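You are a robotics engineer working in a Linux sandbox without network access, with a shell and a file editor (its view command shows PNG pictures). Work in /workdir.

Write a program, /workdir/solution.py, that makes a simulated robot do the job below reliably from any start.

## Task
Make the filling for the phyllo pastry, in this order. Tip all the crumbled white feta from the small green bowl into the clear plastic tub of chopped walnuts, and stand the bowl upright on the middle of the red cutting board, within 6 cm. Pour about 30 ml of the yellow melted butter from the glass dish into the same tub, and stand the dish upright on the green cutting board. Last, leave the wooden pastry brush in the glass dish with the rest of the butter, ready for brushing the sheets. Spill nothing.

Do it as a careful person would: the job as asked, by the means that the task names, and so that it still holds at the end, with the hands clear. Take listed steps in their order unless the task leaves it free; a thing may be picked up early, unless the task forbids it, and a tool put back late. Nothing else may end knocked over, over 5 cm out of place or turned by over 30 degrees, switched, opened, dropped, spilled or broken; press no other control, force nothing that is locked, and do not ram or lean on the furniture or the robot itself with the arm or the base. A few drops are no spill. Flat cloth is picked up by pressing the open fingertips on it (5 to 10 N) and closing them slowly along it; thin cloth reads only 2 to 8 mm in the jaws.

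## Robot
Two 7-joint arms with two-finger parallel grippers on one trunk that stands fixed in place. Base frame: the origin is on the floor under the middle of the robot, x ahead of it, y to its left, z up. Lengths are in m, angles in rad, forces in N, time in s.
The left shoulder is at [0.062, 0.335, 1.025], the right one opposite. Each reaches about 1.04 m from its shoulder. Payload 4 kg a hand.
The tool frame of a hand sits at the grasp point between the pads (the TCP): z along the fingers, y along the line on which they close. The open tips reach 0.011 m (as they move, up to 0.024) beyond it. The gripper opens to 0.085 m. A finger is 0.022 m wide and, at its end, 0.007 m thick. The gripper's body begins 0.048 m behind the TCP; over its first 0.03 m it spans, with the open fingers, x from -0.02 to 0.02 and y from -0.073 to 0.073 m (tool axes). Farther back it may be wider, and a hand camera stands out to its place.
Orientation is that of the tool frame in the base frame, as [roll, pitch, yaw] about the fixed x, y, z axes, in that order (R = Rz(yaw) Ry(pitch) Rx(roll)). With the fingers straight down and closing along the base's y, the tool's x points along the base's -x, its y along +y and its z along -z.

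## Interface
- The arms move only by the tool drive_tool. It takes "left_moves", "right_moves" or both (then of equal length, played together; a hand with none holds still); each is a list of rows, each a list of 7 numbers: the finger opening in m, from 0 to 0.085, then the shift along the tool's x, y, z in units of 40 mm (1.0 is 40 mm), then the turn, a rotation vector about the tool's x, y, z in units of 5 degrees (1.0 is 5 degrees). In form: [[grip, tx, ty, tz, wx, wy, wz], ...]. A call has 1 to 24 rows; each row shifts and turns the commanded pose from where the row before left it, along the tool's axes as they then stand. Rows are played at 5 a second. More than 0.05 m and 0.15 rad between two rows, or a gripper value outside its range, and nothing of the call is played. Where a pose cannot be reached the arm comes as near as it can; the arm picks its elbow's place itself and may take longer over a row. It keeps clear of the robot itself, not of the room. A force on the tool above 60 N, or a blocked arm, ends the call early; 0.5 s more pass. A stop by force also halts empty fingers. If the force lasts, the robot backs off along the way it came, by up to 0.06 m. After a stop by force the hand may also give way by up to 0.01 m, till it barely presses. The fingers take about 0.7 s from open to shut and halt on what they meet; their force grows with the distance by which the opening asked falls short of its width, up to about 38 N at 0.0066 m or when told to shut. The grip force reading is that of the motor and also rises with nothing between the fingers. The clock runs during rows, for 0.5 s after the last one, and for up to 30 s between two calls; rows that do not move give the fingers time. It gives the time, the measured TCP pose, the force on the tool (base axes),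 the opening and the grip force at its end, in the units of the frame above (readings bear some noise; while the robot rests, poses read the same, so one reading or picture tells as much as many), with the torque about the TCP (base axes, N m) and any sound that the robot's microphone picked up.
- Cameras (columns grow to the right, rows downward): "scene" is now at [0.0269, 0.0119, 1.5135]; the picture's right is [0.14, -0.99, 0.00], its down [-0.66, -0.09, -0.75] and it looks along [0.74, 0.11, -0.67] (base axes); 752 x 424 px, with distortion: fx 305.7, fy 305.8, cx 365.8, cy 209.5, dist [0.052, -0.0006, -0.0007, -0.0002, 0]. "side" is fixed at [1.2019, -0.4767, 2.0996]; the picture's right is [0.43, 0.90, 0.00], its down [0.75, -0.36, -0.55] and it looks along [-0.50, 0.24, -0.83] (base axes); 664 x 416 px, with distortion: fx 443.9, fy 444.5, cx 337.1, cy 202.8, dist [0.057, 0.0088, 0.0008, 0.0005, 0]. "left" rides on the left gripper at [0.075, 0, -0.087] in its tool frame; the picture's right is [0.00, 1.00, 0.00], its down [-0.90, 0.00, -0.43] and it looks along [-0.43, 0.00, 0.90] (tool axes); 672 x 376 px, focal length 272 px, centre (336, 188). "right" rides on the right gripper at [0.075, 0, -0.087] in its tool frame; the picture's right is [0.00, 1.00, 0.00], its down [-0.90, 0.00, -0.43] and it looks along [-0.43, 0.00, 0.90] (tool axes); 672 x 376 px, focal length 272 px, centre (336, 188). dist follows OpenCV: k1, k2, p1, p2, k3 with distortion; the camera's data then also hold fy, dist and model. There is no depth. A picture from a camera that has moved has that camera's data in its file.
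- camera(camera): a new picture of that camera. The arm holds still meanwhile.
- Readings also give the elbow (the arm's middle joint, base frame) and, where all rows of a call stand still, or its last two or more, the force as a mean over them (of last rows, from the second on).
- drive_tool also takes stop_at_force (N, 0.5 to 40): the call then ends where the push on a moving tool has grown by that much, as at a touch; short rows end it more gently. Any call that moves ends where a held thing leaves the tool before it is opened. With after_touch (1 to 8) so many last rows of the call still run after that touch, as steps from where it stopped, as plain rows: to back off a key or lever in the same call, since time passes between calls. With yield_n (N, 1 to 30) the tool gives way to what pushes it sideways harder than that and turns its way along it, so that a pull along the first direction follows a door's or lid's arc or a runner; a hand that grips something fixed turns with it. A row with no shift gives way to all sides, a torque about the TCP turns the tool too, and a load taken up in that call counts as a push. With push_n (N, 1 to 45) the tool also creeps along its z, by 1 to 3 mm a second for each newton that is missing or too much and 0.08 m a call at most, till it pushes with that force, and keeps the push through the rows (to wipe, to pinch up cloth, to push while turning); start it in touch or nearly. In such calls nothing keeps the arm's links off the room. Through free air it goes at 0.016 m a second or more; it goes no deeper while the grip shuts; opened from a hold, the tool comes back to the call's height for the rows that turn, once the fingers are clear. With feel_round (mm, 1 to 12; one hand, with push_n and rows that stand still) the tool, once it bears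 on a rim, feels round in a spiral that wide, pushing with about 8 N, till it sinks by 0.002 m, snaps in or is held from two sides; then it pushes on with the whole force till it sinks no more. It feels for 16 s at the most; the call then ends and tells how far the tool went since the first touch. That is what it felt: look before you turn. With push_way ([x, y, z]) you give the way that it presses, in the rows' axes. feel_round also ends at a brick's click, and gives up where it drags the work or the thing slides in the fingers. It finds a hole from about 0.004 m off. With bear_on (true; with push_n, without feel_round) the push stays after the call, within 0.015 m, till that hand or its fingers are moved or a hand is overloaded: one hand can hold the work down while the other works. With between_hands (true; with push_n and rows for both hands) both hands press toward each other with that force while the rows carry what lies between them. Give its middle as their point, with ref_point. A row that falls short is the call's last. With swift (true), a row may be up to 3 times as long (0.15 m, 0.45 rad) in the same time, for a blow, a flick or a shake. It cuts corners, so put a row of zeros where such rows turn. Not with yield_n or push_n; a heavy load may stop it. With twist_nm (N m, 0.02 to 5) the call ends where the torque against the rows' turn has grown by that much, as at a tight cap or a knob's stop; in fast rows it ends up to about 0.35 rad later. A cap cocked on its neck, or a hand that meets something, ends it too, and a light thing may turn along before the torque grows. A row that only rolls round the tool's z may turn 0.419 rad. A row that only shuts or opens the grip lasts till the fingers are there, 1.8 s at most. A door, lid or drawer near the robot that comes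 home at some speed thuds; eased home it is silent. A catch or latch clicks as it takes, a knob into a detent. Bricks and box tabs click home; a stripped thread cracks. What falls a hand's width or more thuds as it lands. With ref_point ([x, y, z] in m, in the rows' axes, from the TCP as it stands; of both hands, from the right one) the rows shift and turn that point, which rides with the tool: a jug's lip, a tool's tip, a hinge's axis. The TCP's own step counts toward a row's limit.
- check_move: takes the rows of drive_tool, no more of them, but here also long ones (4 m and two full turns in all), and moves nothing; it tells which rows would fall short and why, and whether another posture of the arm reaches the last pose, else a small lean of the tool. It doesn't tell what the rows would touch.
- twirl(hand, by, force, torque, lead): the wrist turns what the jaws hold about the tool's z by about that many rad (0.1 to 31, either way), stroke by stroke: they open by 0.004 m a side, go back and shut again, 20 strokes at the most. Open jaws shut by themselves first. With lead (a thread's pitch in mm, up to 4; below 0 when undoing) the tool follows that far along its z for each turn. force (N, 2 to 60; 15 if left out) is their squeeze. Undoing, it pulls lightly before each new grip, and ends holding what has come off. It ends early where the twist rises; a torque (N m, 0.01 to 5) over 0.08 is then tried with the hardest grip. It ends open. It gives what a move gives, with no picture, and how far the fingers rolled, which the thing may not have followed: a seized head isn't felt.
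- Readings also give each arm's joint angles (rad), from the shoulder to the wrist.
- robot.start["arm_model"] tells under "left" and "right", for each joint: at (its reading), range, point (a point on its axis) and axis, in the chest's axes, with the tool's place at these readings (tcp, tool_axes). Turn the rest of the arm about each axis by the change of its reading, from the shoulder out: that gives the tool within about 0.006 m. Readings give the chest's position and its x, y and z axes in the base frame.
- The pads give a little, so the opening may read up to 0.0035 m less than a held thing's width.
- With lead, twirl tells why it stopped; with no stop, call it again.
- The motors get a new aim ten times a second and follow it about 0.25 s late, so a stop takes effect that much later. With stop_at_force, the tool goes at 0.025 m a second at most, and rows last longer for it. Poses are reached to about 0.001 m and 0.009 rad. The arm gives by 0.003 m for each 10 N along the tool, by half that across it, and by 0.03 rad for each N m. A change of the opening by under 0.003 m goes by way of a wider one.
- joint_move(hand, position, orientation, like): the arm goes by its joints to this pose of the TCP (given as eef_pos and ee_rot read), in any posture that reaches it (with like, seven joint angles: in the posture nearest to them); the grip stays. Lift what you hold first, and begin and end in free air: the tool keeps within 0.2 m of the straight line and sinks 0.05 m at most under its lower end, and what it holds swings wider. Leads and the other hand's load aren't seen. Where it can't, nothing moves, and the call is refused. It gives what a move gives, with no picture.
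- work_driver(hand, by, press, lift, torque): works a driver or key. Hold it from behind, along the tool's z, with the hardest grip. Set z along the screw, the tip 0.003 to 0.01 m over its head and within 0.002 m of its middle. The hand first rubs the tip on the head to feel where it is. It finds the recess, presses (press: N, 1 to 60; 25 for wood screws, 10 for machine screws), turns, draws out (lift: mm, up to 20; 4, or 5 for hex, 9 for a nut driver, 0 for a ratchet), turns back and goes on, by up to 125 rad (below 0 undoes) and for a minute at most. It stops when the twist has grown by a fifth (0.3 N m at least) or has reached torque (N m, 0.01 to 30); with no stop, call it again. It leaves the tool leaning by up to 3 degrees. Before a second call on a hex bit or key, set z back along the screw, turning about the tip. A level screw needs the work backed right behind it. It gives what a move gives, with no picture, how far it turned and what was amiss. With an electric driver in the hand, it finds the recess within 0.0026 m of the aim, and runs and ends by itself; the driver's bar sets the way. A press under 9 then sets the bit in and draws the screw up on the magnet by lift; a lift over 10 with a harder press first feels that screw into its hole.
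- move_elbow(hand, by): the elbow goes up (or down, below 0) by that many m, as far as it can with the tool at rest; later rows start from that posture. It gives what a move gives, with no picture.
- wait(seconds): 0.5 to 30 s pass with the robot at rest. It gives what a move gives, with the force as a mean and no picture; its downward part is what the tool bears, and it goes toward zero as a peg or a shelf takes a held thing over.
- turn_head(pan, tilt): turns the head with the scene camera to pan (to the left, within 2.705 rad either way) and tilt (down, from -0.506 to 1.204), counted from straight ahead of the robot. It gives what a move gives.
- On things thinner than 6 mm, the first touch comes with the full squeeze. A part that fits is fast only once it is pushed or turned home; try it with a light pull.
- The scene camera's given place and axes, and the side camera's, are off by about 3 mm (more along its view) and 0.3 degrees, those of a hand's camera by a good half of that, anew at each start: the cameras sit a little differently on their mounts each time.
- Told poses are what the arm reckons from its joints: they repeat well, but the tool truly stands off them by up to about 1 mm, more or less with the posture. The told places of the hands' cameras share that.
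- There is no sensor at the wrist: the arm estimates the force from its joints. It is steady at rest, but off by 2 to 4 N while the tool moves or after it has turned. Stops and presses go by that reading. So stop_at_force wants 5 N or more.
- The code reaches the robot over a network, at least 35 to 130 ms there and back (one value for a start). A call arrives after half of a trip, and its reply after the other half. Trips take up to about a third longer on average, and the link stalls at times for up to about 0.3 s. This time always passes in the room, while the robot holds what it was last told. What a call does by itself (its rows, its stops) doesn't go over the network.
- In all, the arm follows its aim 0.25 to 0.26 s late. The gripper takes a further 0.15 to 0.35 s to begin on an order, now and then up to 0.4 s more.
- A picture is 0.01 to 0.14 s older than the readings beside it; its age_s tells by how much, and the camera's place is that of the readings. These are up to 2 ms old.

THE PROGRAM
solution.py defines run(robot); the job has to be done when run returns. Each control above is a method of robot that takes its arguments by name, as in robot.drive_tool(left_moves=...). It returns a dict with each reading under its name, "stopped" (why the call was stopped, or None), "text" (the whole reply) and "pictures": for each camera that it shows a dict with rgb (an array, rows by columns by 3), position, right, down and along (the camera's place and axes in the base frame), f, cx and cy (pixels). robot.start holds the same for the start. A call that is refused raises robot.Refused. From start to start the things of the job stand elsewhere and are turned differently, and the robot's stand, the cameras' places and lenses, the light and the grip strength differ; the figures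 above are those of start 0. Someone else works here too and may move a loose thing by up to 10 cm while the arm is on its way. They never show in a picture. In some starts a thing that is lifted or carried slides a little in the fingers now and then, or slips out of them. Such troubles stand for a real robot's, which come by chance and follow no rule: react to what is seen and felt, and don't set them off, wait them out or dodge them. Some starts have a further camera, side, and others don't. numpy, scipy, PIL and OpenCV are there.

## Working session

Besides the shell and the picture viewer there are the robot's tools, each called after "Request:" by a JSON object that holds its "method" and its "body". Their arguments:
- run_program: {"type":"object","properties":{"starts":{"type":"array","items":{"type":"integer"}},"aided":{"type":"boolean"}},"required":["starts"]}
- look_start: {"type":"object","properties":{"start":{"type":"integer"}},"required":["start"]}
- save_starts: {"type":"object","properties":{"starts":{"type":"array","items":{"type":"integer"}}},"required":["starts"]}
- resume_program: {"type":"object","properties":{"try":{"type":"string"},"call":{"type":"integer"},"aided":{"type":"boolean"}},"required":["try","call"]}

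Start 0 reads:
time_s: 0.0
left_eef_pos: [0.3457, 0.1491, 1.2738]
left_ee_rot: [-3.141, 0.0, 3.141]
left_contact_force: [0.0, 0.0, 0.0]
left_ft_torque: [0.0, 0.0, 0.0]
left_gripper_width: 0.0852
left_finger_force: 0.1
left_joint angles: [0.286, 0.155, -0.37, 0.955, 0.063, 2.04, 2.519]
left_elbow: [0.1219, 0.318, 1.4408]
right_eef_pos: [0.3023, -0.5824, 1.274]
right_ee_rot: [-3.142, 0.0, 3.142]
right_contact_force: [0.0, 0.0, 0.0]
right_ft_torque: [0.0, 0.0, 0.0]
right_gripper_width: 0.0852
right_finger_force: 0.0
right_joint angles: [-0.613, 0.164, 0.274, 0.935, -0.051, 2.047, -2.283]
right_elbow: [0.1148, -0.3748, 1.4401]
chest position: [0.0001, 0.0002, 1.0249]
chest axes: [[1.0, 0.0, 0.0], [0.0, 1.0, 0.0], [0.0, 0.0, 1.0]]
head pan, tilt: [0.141, 0.73]
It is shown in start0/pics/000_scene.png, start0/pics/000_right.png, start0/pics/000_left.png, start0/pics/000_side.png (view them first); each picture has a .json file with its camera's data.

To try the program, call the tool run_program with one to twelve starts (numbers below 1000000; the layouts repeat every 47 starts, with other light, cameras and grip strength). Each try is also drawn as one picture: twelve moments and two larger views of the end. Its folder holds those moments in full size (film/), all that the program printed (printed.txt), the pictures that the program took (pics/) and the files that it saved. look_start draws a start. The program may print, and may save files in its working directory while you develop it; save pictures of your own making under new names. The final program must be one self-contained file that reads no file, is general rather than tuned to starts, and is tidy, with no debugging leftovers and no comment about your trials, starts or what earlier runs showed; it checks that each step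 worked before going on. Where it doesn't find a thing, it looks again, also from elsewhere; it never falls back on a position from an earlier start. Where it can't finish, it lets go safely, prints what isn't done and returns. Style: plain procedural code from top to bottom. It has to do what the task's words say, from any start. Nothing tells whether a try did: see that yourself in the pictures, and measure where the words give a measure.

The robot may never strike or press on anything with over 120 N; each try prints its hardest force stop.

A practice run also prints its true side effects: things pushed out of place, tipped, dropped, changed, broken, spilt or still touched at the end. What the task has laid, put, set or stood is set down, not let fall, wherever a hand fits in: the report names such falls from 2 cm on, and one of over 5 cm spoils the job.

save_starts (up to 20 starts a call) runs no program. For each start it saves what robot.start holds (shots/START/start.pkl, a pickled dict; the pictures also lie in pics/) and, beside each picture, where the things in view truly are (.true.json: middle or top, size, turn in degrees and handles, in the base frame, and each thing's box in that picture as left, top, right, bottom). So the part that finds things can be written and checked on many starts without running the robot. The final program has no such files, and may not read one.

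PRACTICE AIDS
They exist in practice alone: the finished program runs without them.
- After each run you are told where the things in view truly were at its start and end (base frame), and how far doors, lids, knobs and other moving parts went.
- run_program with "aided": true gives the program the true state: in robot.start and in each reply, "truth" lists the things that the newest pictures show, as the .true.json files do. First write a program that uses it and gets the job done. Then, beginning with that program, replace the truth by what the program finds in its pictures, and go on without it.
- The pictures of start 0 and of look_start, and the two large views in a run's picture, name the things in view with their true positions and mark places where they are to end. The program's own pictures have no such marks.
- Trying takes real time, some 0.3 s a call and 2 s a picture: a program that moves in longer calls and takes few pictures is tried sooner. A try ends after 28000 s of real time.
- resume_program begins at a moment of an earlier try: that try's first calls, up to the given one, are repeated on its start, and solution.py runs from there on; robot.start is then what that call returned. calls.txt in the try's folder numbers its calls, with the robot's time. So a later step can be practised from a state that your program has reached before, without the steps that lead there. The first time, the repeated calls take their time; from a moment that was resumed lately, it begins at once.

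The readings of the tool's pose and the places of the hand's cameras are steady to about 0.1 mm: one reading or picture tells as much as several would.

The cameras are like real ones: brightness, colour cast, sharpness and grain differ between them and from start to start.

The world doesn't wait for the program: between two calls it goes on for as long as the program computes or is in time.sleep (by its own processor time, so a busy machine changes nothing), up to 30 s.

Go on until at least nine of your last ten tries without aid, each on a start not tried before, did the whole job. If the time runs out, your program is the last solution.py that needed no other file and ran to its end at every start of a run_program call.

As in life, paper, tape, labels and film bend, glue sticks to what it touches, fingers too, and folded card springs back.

```bash
cd /workdir && ls -laR . | head -50 && cat start0/pics/*.json && nproc && free -g && python3 -c "import numpy, scipy, cv2, PIL; print(numpy.__version__, scipy.__version__, cv2.__version__, PIL.__version__)"; python3 --version; pip list 2>/dev/null
```

```text
.:
total 16
drwxr-xr-x  4 agent agent 4096 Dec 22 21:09 .
drwxr-xr-x 22 root  root  4096 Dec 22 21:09 ..
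drwxr-xr-x  2 agent agent 4096 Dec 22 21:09 pics
drwxr-xr-x  3 agent agent 4096 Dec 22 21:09 start0

./pics:
total 8
drwxr-xr-x 2 agent agent 4096 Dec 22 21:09 .
drwxr-xr-x 4 agent agent 4096 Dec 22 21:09 ..

./start0:
total 12
drwxr-xr-x 3 agent agent 4096 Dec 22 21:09 .
drwxr-xr-x 4 agent agent 4096 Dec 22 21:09 ..
drwxr-xr-x 2 agent agent 4096 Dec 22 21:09 pics

./start0/pics:
total 1420
drwxr-xr-x 2 agent agent   4096 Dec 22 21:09 .
drwxr-xr-x 3 agent agent   4096 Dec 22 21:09 ..
-rw-r--r-- 1 agent agent    196 Jan  1  1970 000_left.json
-rw-r--r-- 1 agent agent 301082 Jan  1  1970 000_left.png
-rw-r--r-- 1 agent agent    195 Jan  1  1970 000_right.json
-rw-r--r-- 1 agent agent 313185 Jan  1  1970 000_right.png
-rw-r--r-- 1 agent agent    277 Jan  1  1970 000_scene.json
-rw-r--r-- 1 agent agent 367187 Jan  1  1970 000_scene.png
-rw-r--r-- 1 agent agent    274 Jan  1  1970 000_side.json
-rw-r--r-- 1 agent agent 439945 Jan  1  1970 000_side.png
{"position": [0.2702, 0.1492, 1.3606], "right": [-0.0001, 1.0, 0.0008], "down": [0.9028, -0.0002, 0.4301], "along": [0.4301, 0.0007, -0.9028], "f": 271.7, "cx": 336.0, "cy": 188.0, "age_s": 0.021}{"position": [0.2272, -0.5835, 1.3612], "right": [-0.0003, 1.0, 0.0013], "down": [0.903, -0.0004, 0.4297], "along": [0.4297, 0.0014, -0.903], "f": 271.7, "cx": 336.0, "cy": 188.0, "age_s": 0.025}{"position": [0.0269, 0.0119, 1.5135], "right": [0.1416, -0.9899, 0.0], "down": [-0.6594, -0.0943, -0.7459], "along": [0.7383, 0.1056, -0.6661], "f": 305.7, "cx": 365.8, "cy": 209.5, "fy": 305.8, "dist": [0.052, -0.0006, -0.0007, -0.0002, 0], "model": "radial", "age_s": 0.054}{"position": [1.2019, -0.4767, 2.0996], "right": [0.4345, 0.9007, 0.0], "down": [0.7501, -0.3619, -0.5536], "along": [-0.4986, 0.2405, -0.8328], "f": 443.9, "cx": 337.1, "cy":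 202.8, "fy": 444.5, "dist": [0.057, 0.0088, 0.0008, 0.0005, 0], "model": "radial", "age_s": 0.034}2
               total        used        free      shared  buff/cache   available
Mem:               3           0           3           0           0           3
Swap:              0           0           0
2.3.5 1.16.1 4.12.0 12.3.0
Python 3.13.15
```

View /workdir/start0/pics/000_scene.png

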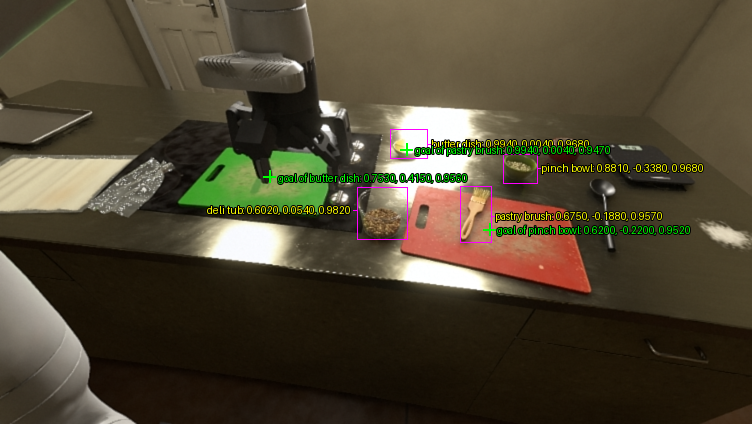

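View /workdir/start0/pics/000_right.png

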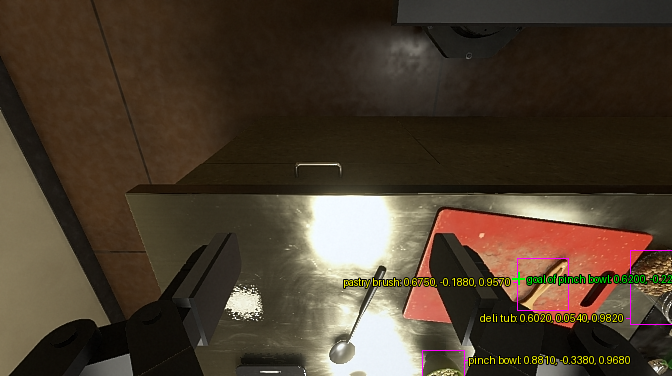

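View /workdir/start0/pics/000_left.png

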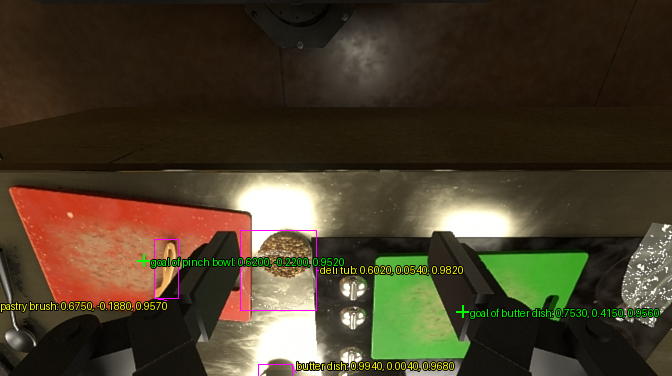

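View /workdir/start0/pics/000_side.png

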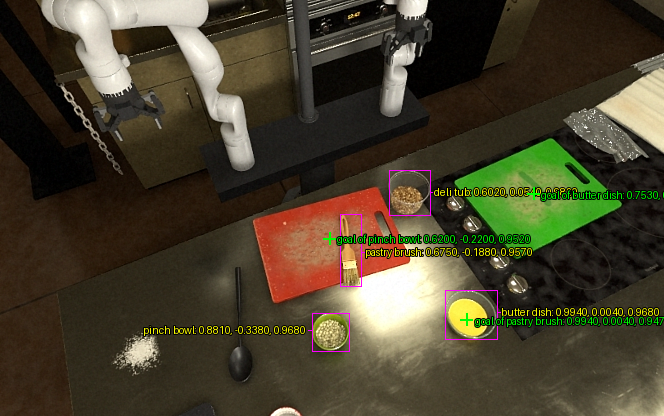

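Request:
{"method": "save_starts", "body": {"starts": [0,1,2,3,4,5,6,7,8,9,10,11,12,13,14,15,16,17,18,19]}}

```text
shots/0: start.pkl, pics/000_scene.true.json, pics/000_right.true.json, pics/000_left.true.json, pics/000_side.true.json
shots/1: start.pkl, pics/000_scene.true.json, pics/000_right.true.json, pics/000_left.true.json, pics/000_side.true.json
shots/2: start.pkl, pics/000_scene.true.json, pics/000_right.true.json, pics/000_left.true.json, pics/000_side.true.json
shots/3: start.pkl, pics/000_scene.true.json, pics/000_right.true.json, pics/000_left.true.json, pics/000_side.true.json
shots/4: start.pkl, pics/000_scene.true.json, pics/000_right.true.json, pics/000_left.true.json, pics/000_side.true.json
shots/5: start.pkl, pics/000_scene.true.json, pics/000_right.true.json, pics/000_left.true.json, pics/000_side.true.json
shots/6: start.pkl, pics/000_scene.true.json, pics/000_right.true.json, pics/000_left.true.json, pics/000_side.true.json
shots/7: start.pkl, pics/000_scene.true.json, pics/000_right.true.json, pics/000_left.true.json, pics/000_side.true.json
shots/8: start.pkl, pics/000_scene.true.json, pics/000_right.true.json, pics/000_left.true.json, pics/000_side.true.json
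shots/9: start.pkl, pics/000_scene.true.json, pics/000_right.true.json, pics/000_left.true.json, pics/000_side.true.json
shots/10: start.pkl, pics/000_scene.true.json, pics/000_right.true.json, pics/000_left.true.json, pics/000_side.true.json
shots/11: start.pkl, pics/000_scene.true.json, pics/000_right.true.json, pics/000_left.true.json, pics/000_side.true.json
shots/12: start.pkl, pics/000_scene.true.json, pics/000_right.true.json, pics/000_left.true.json, pics/000_side.true.json
shots/13: start.pkl, pics/000_scene.true.json, pics/000_right.true.json, pics/000_left.true.json, pics/000_side.true.json
shots/14: start.pkl, pics/000_scene.true.json, pics/000_right.true.json, pics/000_left.true.json, pics/000_side.true.json
shots/15: start.pkl, pics/000_scene.true.json, pics/000_right.true.json, pics/000_left.true.json, pics/000_side.true.json
shots/16: start.pkl, pics/000_scene.true.json, pics/000_right.true.json, pics/000_left.true.json, pics/000_side.true.json
shots/17: start.pkl, pics/000_scene.true.json, pics/000_right.true.json, pics/000_left.true.json, pics/000_side.true.json
shots/18: start.pkl, pics/000_scene.true.json, pics/000_right.true.json, pics/000_left.true.json, pics/000_side.true.json
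shots/19: start.pkl, pics/000_scene.true.json, pics/000_right.true.json, pics/000_left.true.json, pics/000_side.true.json
```

```bash
cd /workdir && ls shots/0 shots/0/pics && for c in scene side left right; do echo; echo $c; cat shots/0/pics/000_$c.true.json; done; python3 -c "
import pickle
s=pickle.load(open('shots/0/start.pkl','rb'))
for k,v in s.items():
    if k=='pictures':
        for c,p in v.items():
            print(c,{kk:(vv if kk!='rgb' else vv.shape) for kk,vv in p.items()})
    else: print(k,':',v)
"
```

```text
shots/0:
pics
start.pkl

shots/0/pics:
000_left.json
000_left.png
000_left.true.json
000_right.json
000_right.png
000_right.true.json
000_scene.json
000_scene.png
000_scene.true.json
000_side.json
000_side.png
000_side.true.json

scene
{"time_s": 0.0, "things": [{"name": "pinch bowl", "centre": [0.881, -0.338, 0.968], "size": [0.092, 0.09, 0.057], "yaw": -135.0, "tilt": 0, "foot_top_z": [0.94, 0.997], "box": [503, 154, 537, 183]}, {"name": "deli tub", "centre": [0.602, 0.054, 0.982], "size": [0.119, 0.116, 0.084], "yaw": 90.0, "tilt": 0, "foot_top_z": [0.94, 1.024], "box": [357, 187, 407, 239]}, {"name": "red cutting board", "top": [0.624, -0.239, 0.952], "size": [0.32, 0.26], "yaw": 82.0}, {"name": "butter dish", "centre": [0.994, 0.004, 0.968], "size": [0.125, 0.122, 0.056], "yaw": 171.0, "tilt": 0, "foot_top_z": [0.94, 0.996], "box": [390, 129, 427, 158]}, {"name": "green cutting board", "top": [0.753, 0.415, 0.956], "size": [0.37, 0.29], "yaw": 90.0}, {"name": "pastry brush", "centre": [0.675, -0.188, 0.957], "size": [0.23, 0.045, 0.012], "yaw": -20.0, "tilt": 0, "foot_top_z": [0.951, 0.964], "box": [460, 186, 491, 242]}]}
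side
{"time_s": 0.0, "things": [{"name": "pinch bowl", "centre": [0.881, -0.338, 0.968], "size": [0.092, 0.09, 0.057], "yaw": -135.0, "tilt": 0, "foot_top_z": [0.94, 0.997], "box": [312, 313, 349, 351]}, {"name": "deli tub", "centre": [0.602, 0.054, 0.982], "size": [0.119, 0.116, 0.084], "yaw": 90.0, "tilt": 0, "foot_top_z": [0.94, 1.024], "box": [389, 170, 430, 215]}, {"name": "red cutting board", "top": [0.624, -0.239, 0.952], "size": [0.32, 0.26], "yaw": 82.0}, {"name": "butter dish", "centre": [0.994, 0.004, 0.968], "size": [0.125, 0.122, 0.056], "yaw": 171.0, "tilt": 0, "foot_top_z": [0.94, 0.996], "box": [445, 290, 497, 339]}, {"name": "green cutting board", "top": [0.753, 0.415, 0.956], "size": [0.37, 0.29], "yaw": 90.0}, {"name": "pastry brush", "centre": [0.675, -0.188, 0.957], "size": [0.23, 0.045, 0.012], "yaw": -20.0, "tilt": 0, "foot_top_z": [0.951, 0.964], "box": [340, 214, 361, 286]}]}
left
{"time_s": 0.0, "things": [{"name": "pinch bowl", "centre": [0.881, -0.338, 0.968], "size": [0.092, 0.09, 0.057], "yaw": -135.0, "tilt": 0, "foot_top_z": [0.94, 0.997]}, {"name": "deli tub", "centre": [0.602, 0.054, 0.982], "size": [0.119, 0.116, 0.084], "yaw": 90.0, "tilt": 0, "foot_top_z": [0.94, 1.024], "box": [240, 230, 316, 310]}, {"name": "red cutting board", "top": [0.624, -0.239, 0.952], "size": [0.32, 0.26], "yaw": 82.0}, {"name": "butter dish", "centre": [0.994, 0.004, 0.968], "size": [0.125, 0.122, 0.056], "yaw": 171.0, "tilt": 0, "foot_top_z": [0.94, 0.996], "box": [258, 364, 292, 376]}, {"name": "green cutting board", "top": [0.753, 0.415, 0.956], "size": [0.37, 0.29], "yaw": 90.0}, {"name": "pastry brush", "centre": [0.675, -0.188, 0.957], "size": [0.23, 0.045, 0.012], "yaw": -20.0, "tilt": 0, "foot_top_z": [0.951, 0.964], "box": [154, 239, 178, 298]}]}
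right
{"time_s": 0.0, "things": [{"name": "pinch bowl", "centre": [0.881, -0.338, 0.968], "size": [0.092, 0.09, 0.057], "yaw": -135.0, "tilt": 0, "foot_top_z": [0.94, 0.997], "box": [422, 350, 464, 376]}, {"name": "deli tub", "centre": [0.602, 0.054, 0.982], "size": [0.119, 0.116, 0.084], "yaw": 90.0, "tilt": 0, "foot_top_z": [0.94, 1.024], "box": [630, 250, 672, 324]}, {"name": "red cutting board", "top": [0.624, -0.239, 0.952], "size": [0.32, 0.26], "yaw": 82.0}, {"name": "butter dish", "centre": [0.994, 0.004, 0.968], "size": [0.125, 0.122, 0.056], "yaw": 171.0, "tilt": 0, "foot_top_z": [0.94, 0.996]}, {"name": "green cutting board", "top": [0.753, 0.415, 0.956], "size": [0.37, 0.29], "yaw": 90.0}, {"name": "pastry brush", "centre": [0.675, -0.188, 0.957], "size": [0.23, 0.045, 0.012], "yaw": -20.0, "tilt": 0, "foot_top_z": [0.951, 0.964], "box": [517, 258, 568, 310]}]}stopped : None
text : time_s: 0.0
left_eef_pos: [0.3457, 0.1491, 1.2738]
left_ee_rot: [-3.141, 0.0, 3.141]
left_contact_force: [0.0, 0.0, 0.0]
left_ft_torque: [0.0, 0.0, 0.0]
left_gripper_width: 0.0852
left_finger_force: 0.1
left_joint angles: [0.286, 0.155, -0.37, 0.955, 0.063, 2.04, 2.519]
left_elbow: [0.1219, 0.318, 1.4408]
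right_eef_pos: [0.3023, -0.5824, 1.274]
right_ee_rot: [-3.142, 0.0, 3.142]
right_contact_force: [0.0, 0.0, 0.0]
right_ft_torque: [0.0, 0.0, 0.0]
right_gripper_width: 0.0852
right_finger_force: 0.0
right_joint angles: [-0.613, 0.164, 0.274, 0.935, -0.051, 2.047, -2.283]
right_elbow: [0.1148, -0.3748, 1.4401]
chest position: [0.0001, 0.0002, 1.0249]
chest axes: [[1.0, 0.0, 0.0], [0.0, 1.0, 0.0], [0.0, 0.0, 1.0]]
head pan, tilt: [0.141, 0.73]
time_s : 0.0
left_eef_pos : [0.3457, 0.1491, 1.2738]
left_ee_rot : [-3.141, 0.0, 3.141]
left_contact_force : [0.0, 0.0, 0.0]
left_ft_torque : [0.0, 0.0, 0.0]
left_gripper_width : 0.0852
left_finger_force : 0.1
left_joint angles : [0.286, 0.155, -0.37, 0.955, 0.063, 2.04, 2.519]
left_elbow : [0.1219, 0.318, 1.4408]
right_eef_pos : [0.3023, -0.5824, 1.274]
right_ee_rot : [-3.142, 0.0, 3.142]
right_contact_force : [0.0, 0.0, 0.0]
right_ft_torque : [0.0, 0.0, 0.0]
right_gripper_width : 0.0852
right_finger_force : 0.0
right_joint angles : [-0.613, 0.164, 0.274, 0.935, -0.051, 2.047, -2.283]
right_elbow : [0.1148, -0.3748, 1.4401]
chest position : [0.0001, 0.0002, 1.0249]
chest axes : [[1.0, 0.0, 0.0], [0.0, 1.0, 0.0], [0.0, 0.0, 1.0]]
head pan, tilt : [0.141, 0.73]
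scene {'position': array([0.0269, 0.0119, 1.5135]), 'right': array([ 0.1416, -0.9899,  0.    ]), 'down': array([-0.6594, -0.0943, -0.7459]), 'along': array([ 0.7383,  0.1056, -0.6661]), 'f': 305.7, 'cx': 365.8, 'cy': 209.5, 'fy': 305.8, 'dist': array([ 0.052 , -0.0006, -0.0007, -0.0002,  0.    ]), 'model': 'radial', 'age_s': 0.054, 'rgb': (424, 752, 3)}
right {'position': array([ 0.2272, -0.5835,  1.3612]), 'right': array([-3.0e-04,  1.0e+00,  1.3e-03]), 'down': array([ 9.030e-01, -4.000e-04,  4.297e-01]), 'along': array([ 0.4297,  0.0014, -0.903 ]), 'f': 271.7, 'cx': 336.0, 'cy': 188.0, 'age_s': 0.025, 'rgb': (376, 672, 3)}
left {'position': array([0.2702, 0.1492, 1.3606]), 'right': array([-1.e-04,  1.e+00,  8.e-04]), 'down': array([ 9.028e-01, -2.000e-04,  4.301e-01]), 'along': array([ 4.301e-01,  7.000e-04, -9.028e-01]), 'f': 271.7, 'cx': 336.0, 'cy': 188.0, 'age_s': 0.021, 'rgb': (376, 672, 3)}
side {'position': array([ 1.2019, -0.4767,  2.0996]), 'right': array([0.4345, 0.9007, 0.    ]), 'down': array([ 0.7501, -0.3619, -0.5536]), 'along': array([-0.4986,  0.2405, -0.8328]), 'f': 443.9, 'cx': 337.1, 'cy': 202.8, 'fy': 444.5, 'dist': array([0.057 , 0.0088, 0.0008, 0.0005, 0.    ]), 'model': 'radial', 'age_s': 0.034, 'rgb': (416, 664, 3)}
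arm_model : {'left': {'at': [0.28554, 0.15516, -0.36931, 0.95539, 0.06248, 2.04029, 2.51921], 'range': [[-3.05433, 3.05433], [-2.19911, 2.19911], [-3.05433, 3.05433], [0.03491, 2.53073], [-3.05433, 3.05433], [-2.04204, 2.04204], [-3.05433, 3.05433]], 'point': [[0.06, 0.33, -0.1284], [0.0615, 0.3352, 0.0], [0.0945, 0.3321, 0.2079], [0.1219, 0.3179, 0.4161], [0.269, 0.2045, 0.5108], [0.3456, 0.1493, 0.5587], [0.3456, 0.1491, 0.3913]], 'axis': [[0.0, 0.0, -1.0], [0.2816, 0.9595, 0.0], [0.1483, -0.0435, 0.988], [0.6049, 0.7944, -0.0558], [0.7245, -0.5198, 0.4527], [0.5831, 0.8124, -0.0001], [0.0001, -0.0002, -1.0]], 'slides': [False, False, False, False, False, False, False], 'tcp': [0.3456, 0.1491, 0.2492], 'tool_axes': [[-1.0, 0.0, -0.0001], [0.0, 1.0, -0.0002], [0.0001, -0.0002, -1.0]]}, 'right': {'at': [-0.61226, 0.16458, 0.27314, 0.9355, -0.04974, 2.04727, -2.28254], 'range': [[-3.05433, 3.05433], [-2.19911, 2.19911], [-3.05433, 3.05433], [0.03491, 2.53073], [-3.05433, 3.05433], [-2.04204, 2.04204], [-3.05433, 3.05433]], 'point': [[0.06, -0.33, -0.1284], [0.0569, -0.3344, 0.0], [0.0815, -0.3594, 0.2075], [0.1146, -0.3752, 0.4148], [0.2405, -0.5114, 0.51], [0.3021, -0.5826, 0.5586], [0.3022, -0.5824, 0.3911]], 'axis': [[0.0, 0.0, 1.0], [0.5747, 0.8184, 0.0], [-0.1341, 0.0942, -0.9865], [0.7712, 0.6351, -0.0442], [-0.5805, 0.673, -0.4584], [0.7572, 0.6532, 0.0], [0.0002, -0.0002, 1.0]], 'slides': [False, False, False, False, False, False, False], 'tcp': [0.3022, -0.5824, 0.2491], 'tool_axes': [[-1.0, -0.0001, 0.0002], [-0.0001, 1.0, 0.0002], [-0.0002, 0.0002, -1.0]]}}
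```

```bash
cd /workdir && mkdir -p dev && cat > dev/summ.py <<'E'
import json,pickle,sys,glob,os
import numpy as np
ss=sorted(int(x) for x in os.listdir('shots'))
for s in ss:
    st=pickle.load(open(f'shots/{s}/start.pkl','rb'))
    th={}
    for f in glob.glob(f'shots/{s}/pics/*.true.json'):
        for t in json.load(open(f))['things']: th[t['name']]=t
    print('==',s,st['left_eef_pos'],st['right_eef_pos'],st['chest position'],st['head pan, tilt'],list(st['pictures']), [ (p['rgb'].shape[:2],p['f']) for p in st['pictures'].values()])
    for n,t in sorted(th.items()):
        print('   ',n.ljust(20),t.get('centre',t.get('top')),t['size'],t['yaw'],t.get('foot_top_z'))
E
python3 dev/summ.py
```

```text
== 0 [0.3457, 0.1491, 1.2738] [0.3023, -0.5824, 1.274] [0.0001, 0.0002, 1.0249] [0.141, 0.73] ['scene', 'right', 'left', 'side'] [((424, 752), 305.7), ((376, 672), 271.7), ((376, 672), 271.7), ((416, 664), 443.9)]
    butter dish          [0.994, 0.004, 0.968] [0.125, 0.122, 0.056] 171.0 [0.94, 0.996]
    deli tub             [0.602, 0.054, 0.982] [0.119, 0.116, 0.084] 90.0 [0.94, 1.024]
    green cutting board  [0.753, 0.415, 0.956] [0.37, 0.29] 90.0 None
    pastry brush         [0.675, -0.188, 0.957] [0.23, 0.045, 0.012] -20.0 [0.951, 0.964]
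    pinch bowl           [0.881, -0.338, 0.968] [0.092, 0.09, 0.057] -135.0 [0.94, 0.997]
    red cutting board    [0.624, -0.239, 0.952] [0.32, 0.26] 82.0 None
== 1 [0.3618, 0.4059, 1.2748] [0.3734, -0.3355, 1.1293] [-0.0, -0.0001, 1.0248] [0.871, 0.564] ['scene', 'right', 'left', 'side'] [((424, 752), 306.4), ((376, 672), 271.7), ((376, 672), 271.7), ((416, 664), 492.3)]
    butter dish          [0.718, 0.658, 0.968] [0.125, 0.122, 0.056] -13.0 [0.94, 0.996]
    cutting board        [0.632, 0.321, 0.946] [0.405, 0.276, 0.012] 127.0 [0.94, 0.952]
    deli tub             [0.325, 0.467, 0.982] [0.119, 0.116, 0.084] 71.0 [0.94, 1.024]
    green cutting board  [0.274, 0.861, 0.956] [0.37, 0.29] 135.0 None
    pastry brush         [0.69, 0.315, 0.957] [0.23, 0.045, 0.012] 63.0 [0.951, 0.964]
    pinch bowl           [0.827, 0.472, 0.968] [0.092, 0.09, 0.057] -119.0 [0.94, 0.997]Traceback (most recent call last):
  File "/workdir/dev/summ.py", line 11, in <module>
    print('   ',n.ljust(20),t.get('centre',t.get('top')),t['size'],t['yaw'],t.get('foot_top_z'))
                                                         ~^^^^^^^^
KeyError: 'size'
```

```bash
cd /workdir && cat > dev/mont.py <<'E'
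import sys,cv2,numpy as np
def mont(files,out,cols=2,scale=1.0,labels=None):
    ims=[cv2.imread(f) if isinstance(f,str) else f for f in files]
    h=max(i.shape[0] for i in ims);w=max(i.shape[1] for i in ims)
    rows=(len(ims)+cols-1)//cols
    M=np.zeros((rows*h,cols*w,3),np.uint8)
    for k,i in enumerate(ims):
        r,c=divmod(k,cols)
        M[r*h:r*h+i.shape[0],c*w:c*w+i.shape[1]]=i
        l=labels[k] if labels else (files[k][-32:] if isinstance(files[k],str) else '')
        cv2.putText(M,l,(c*w+4,r*h+14),0,0.45,(0,255,255),1)
    if scale!=1: M=cv2.resize(M,None,fx=scale,fy=scale,interpolation=cv2.INTER_AREA if scale<1 else cv2.INTER_CUBIC)
    cv2.imwrite(out,M)
if __name__=='__main__':
    mont(sys.argv[4:],sys.argv[1],int(sys.argv[2]),float(sys.argv[3]))
E
python3 dev/mont.py dev/m1.png 2 1 shots/{0,1,2,3,4,5}/pics/000_scene.png; python3 dev/mont.py dev/m2.png 2 1 shots/{0,1,2,3,4,5}/pics/000_side.png
```

```text
(no output)
```

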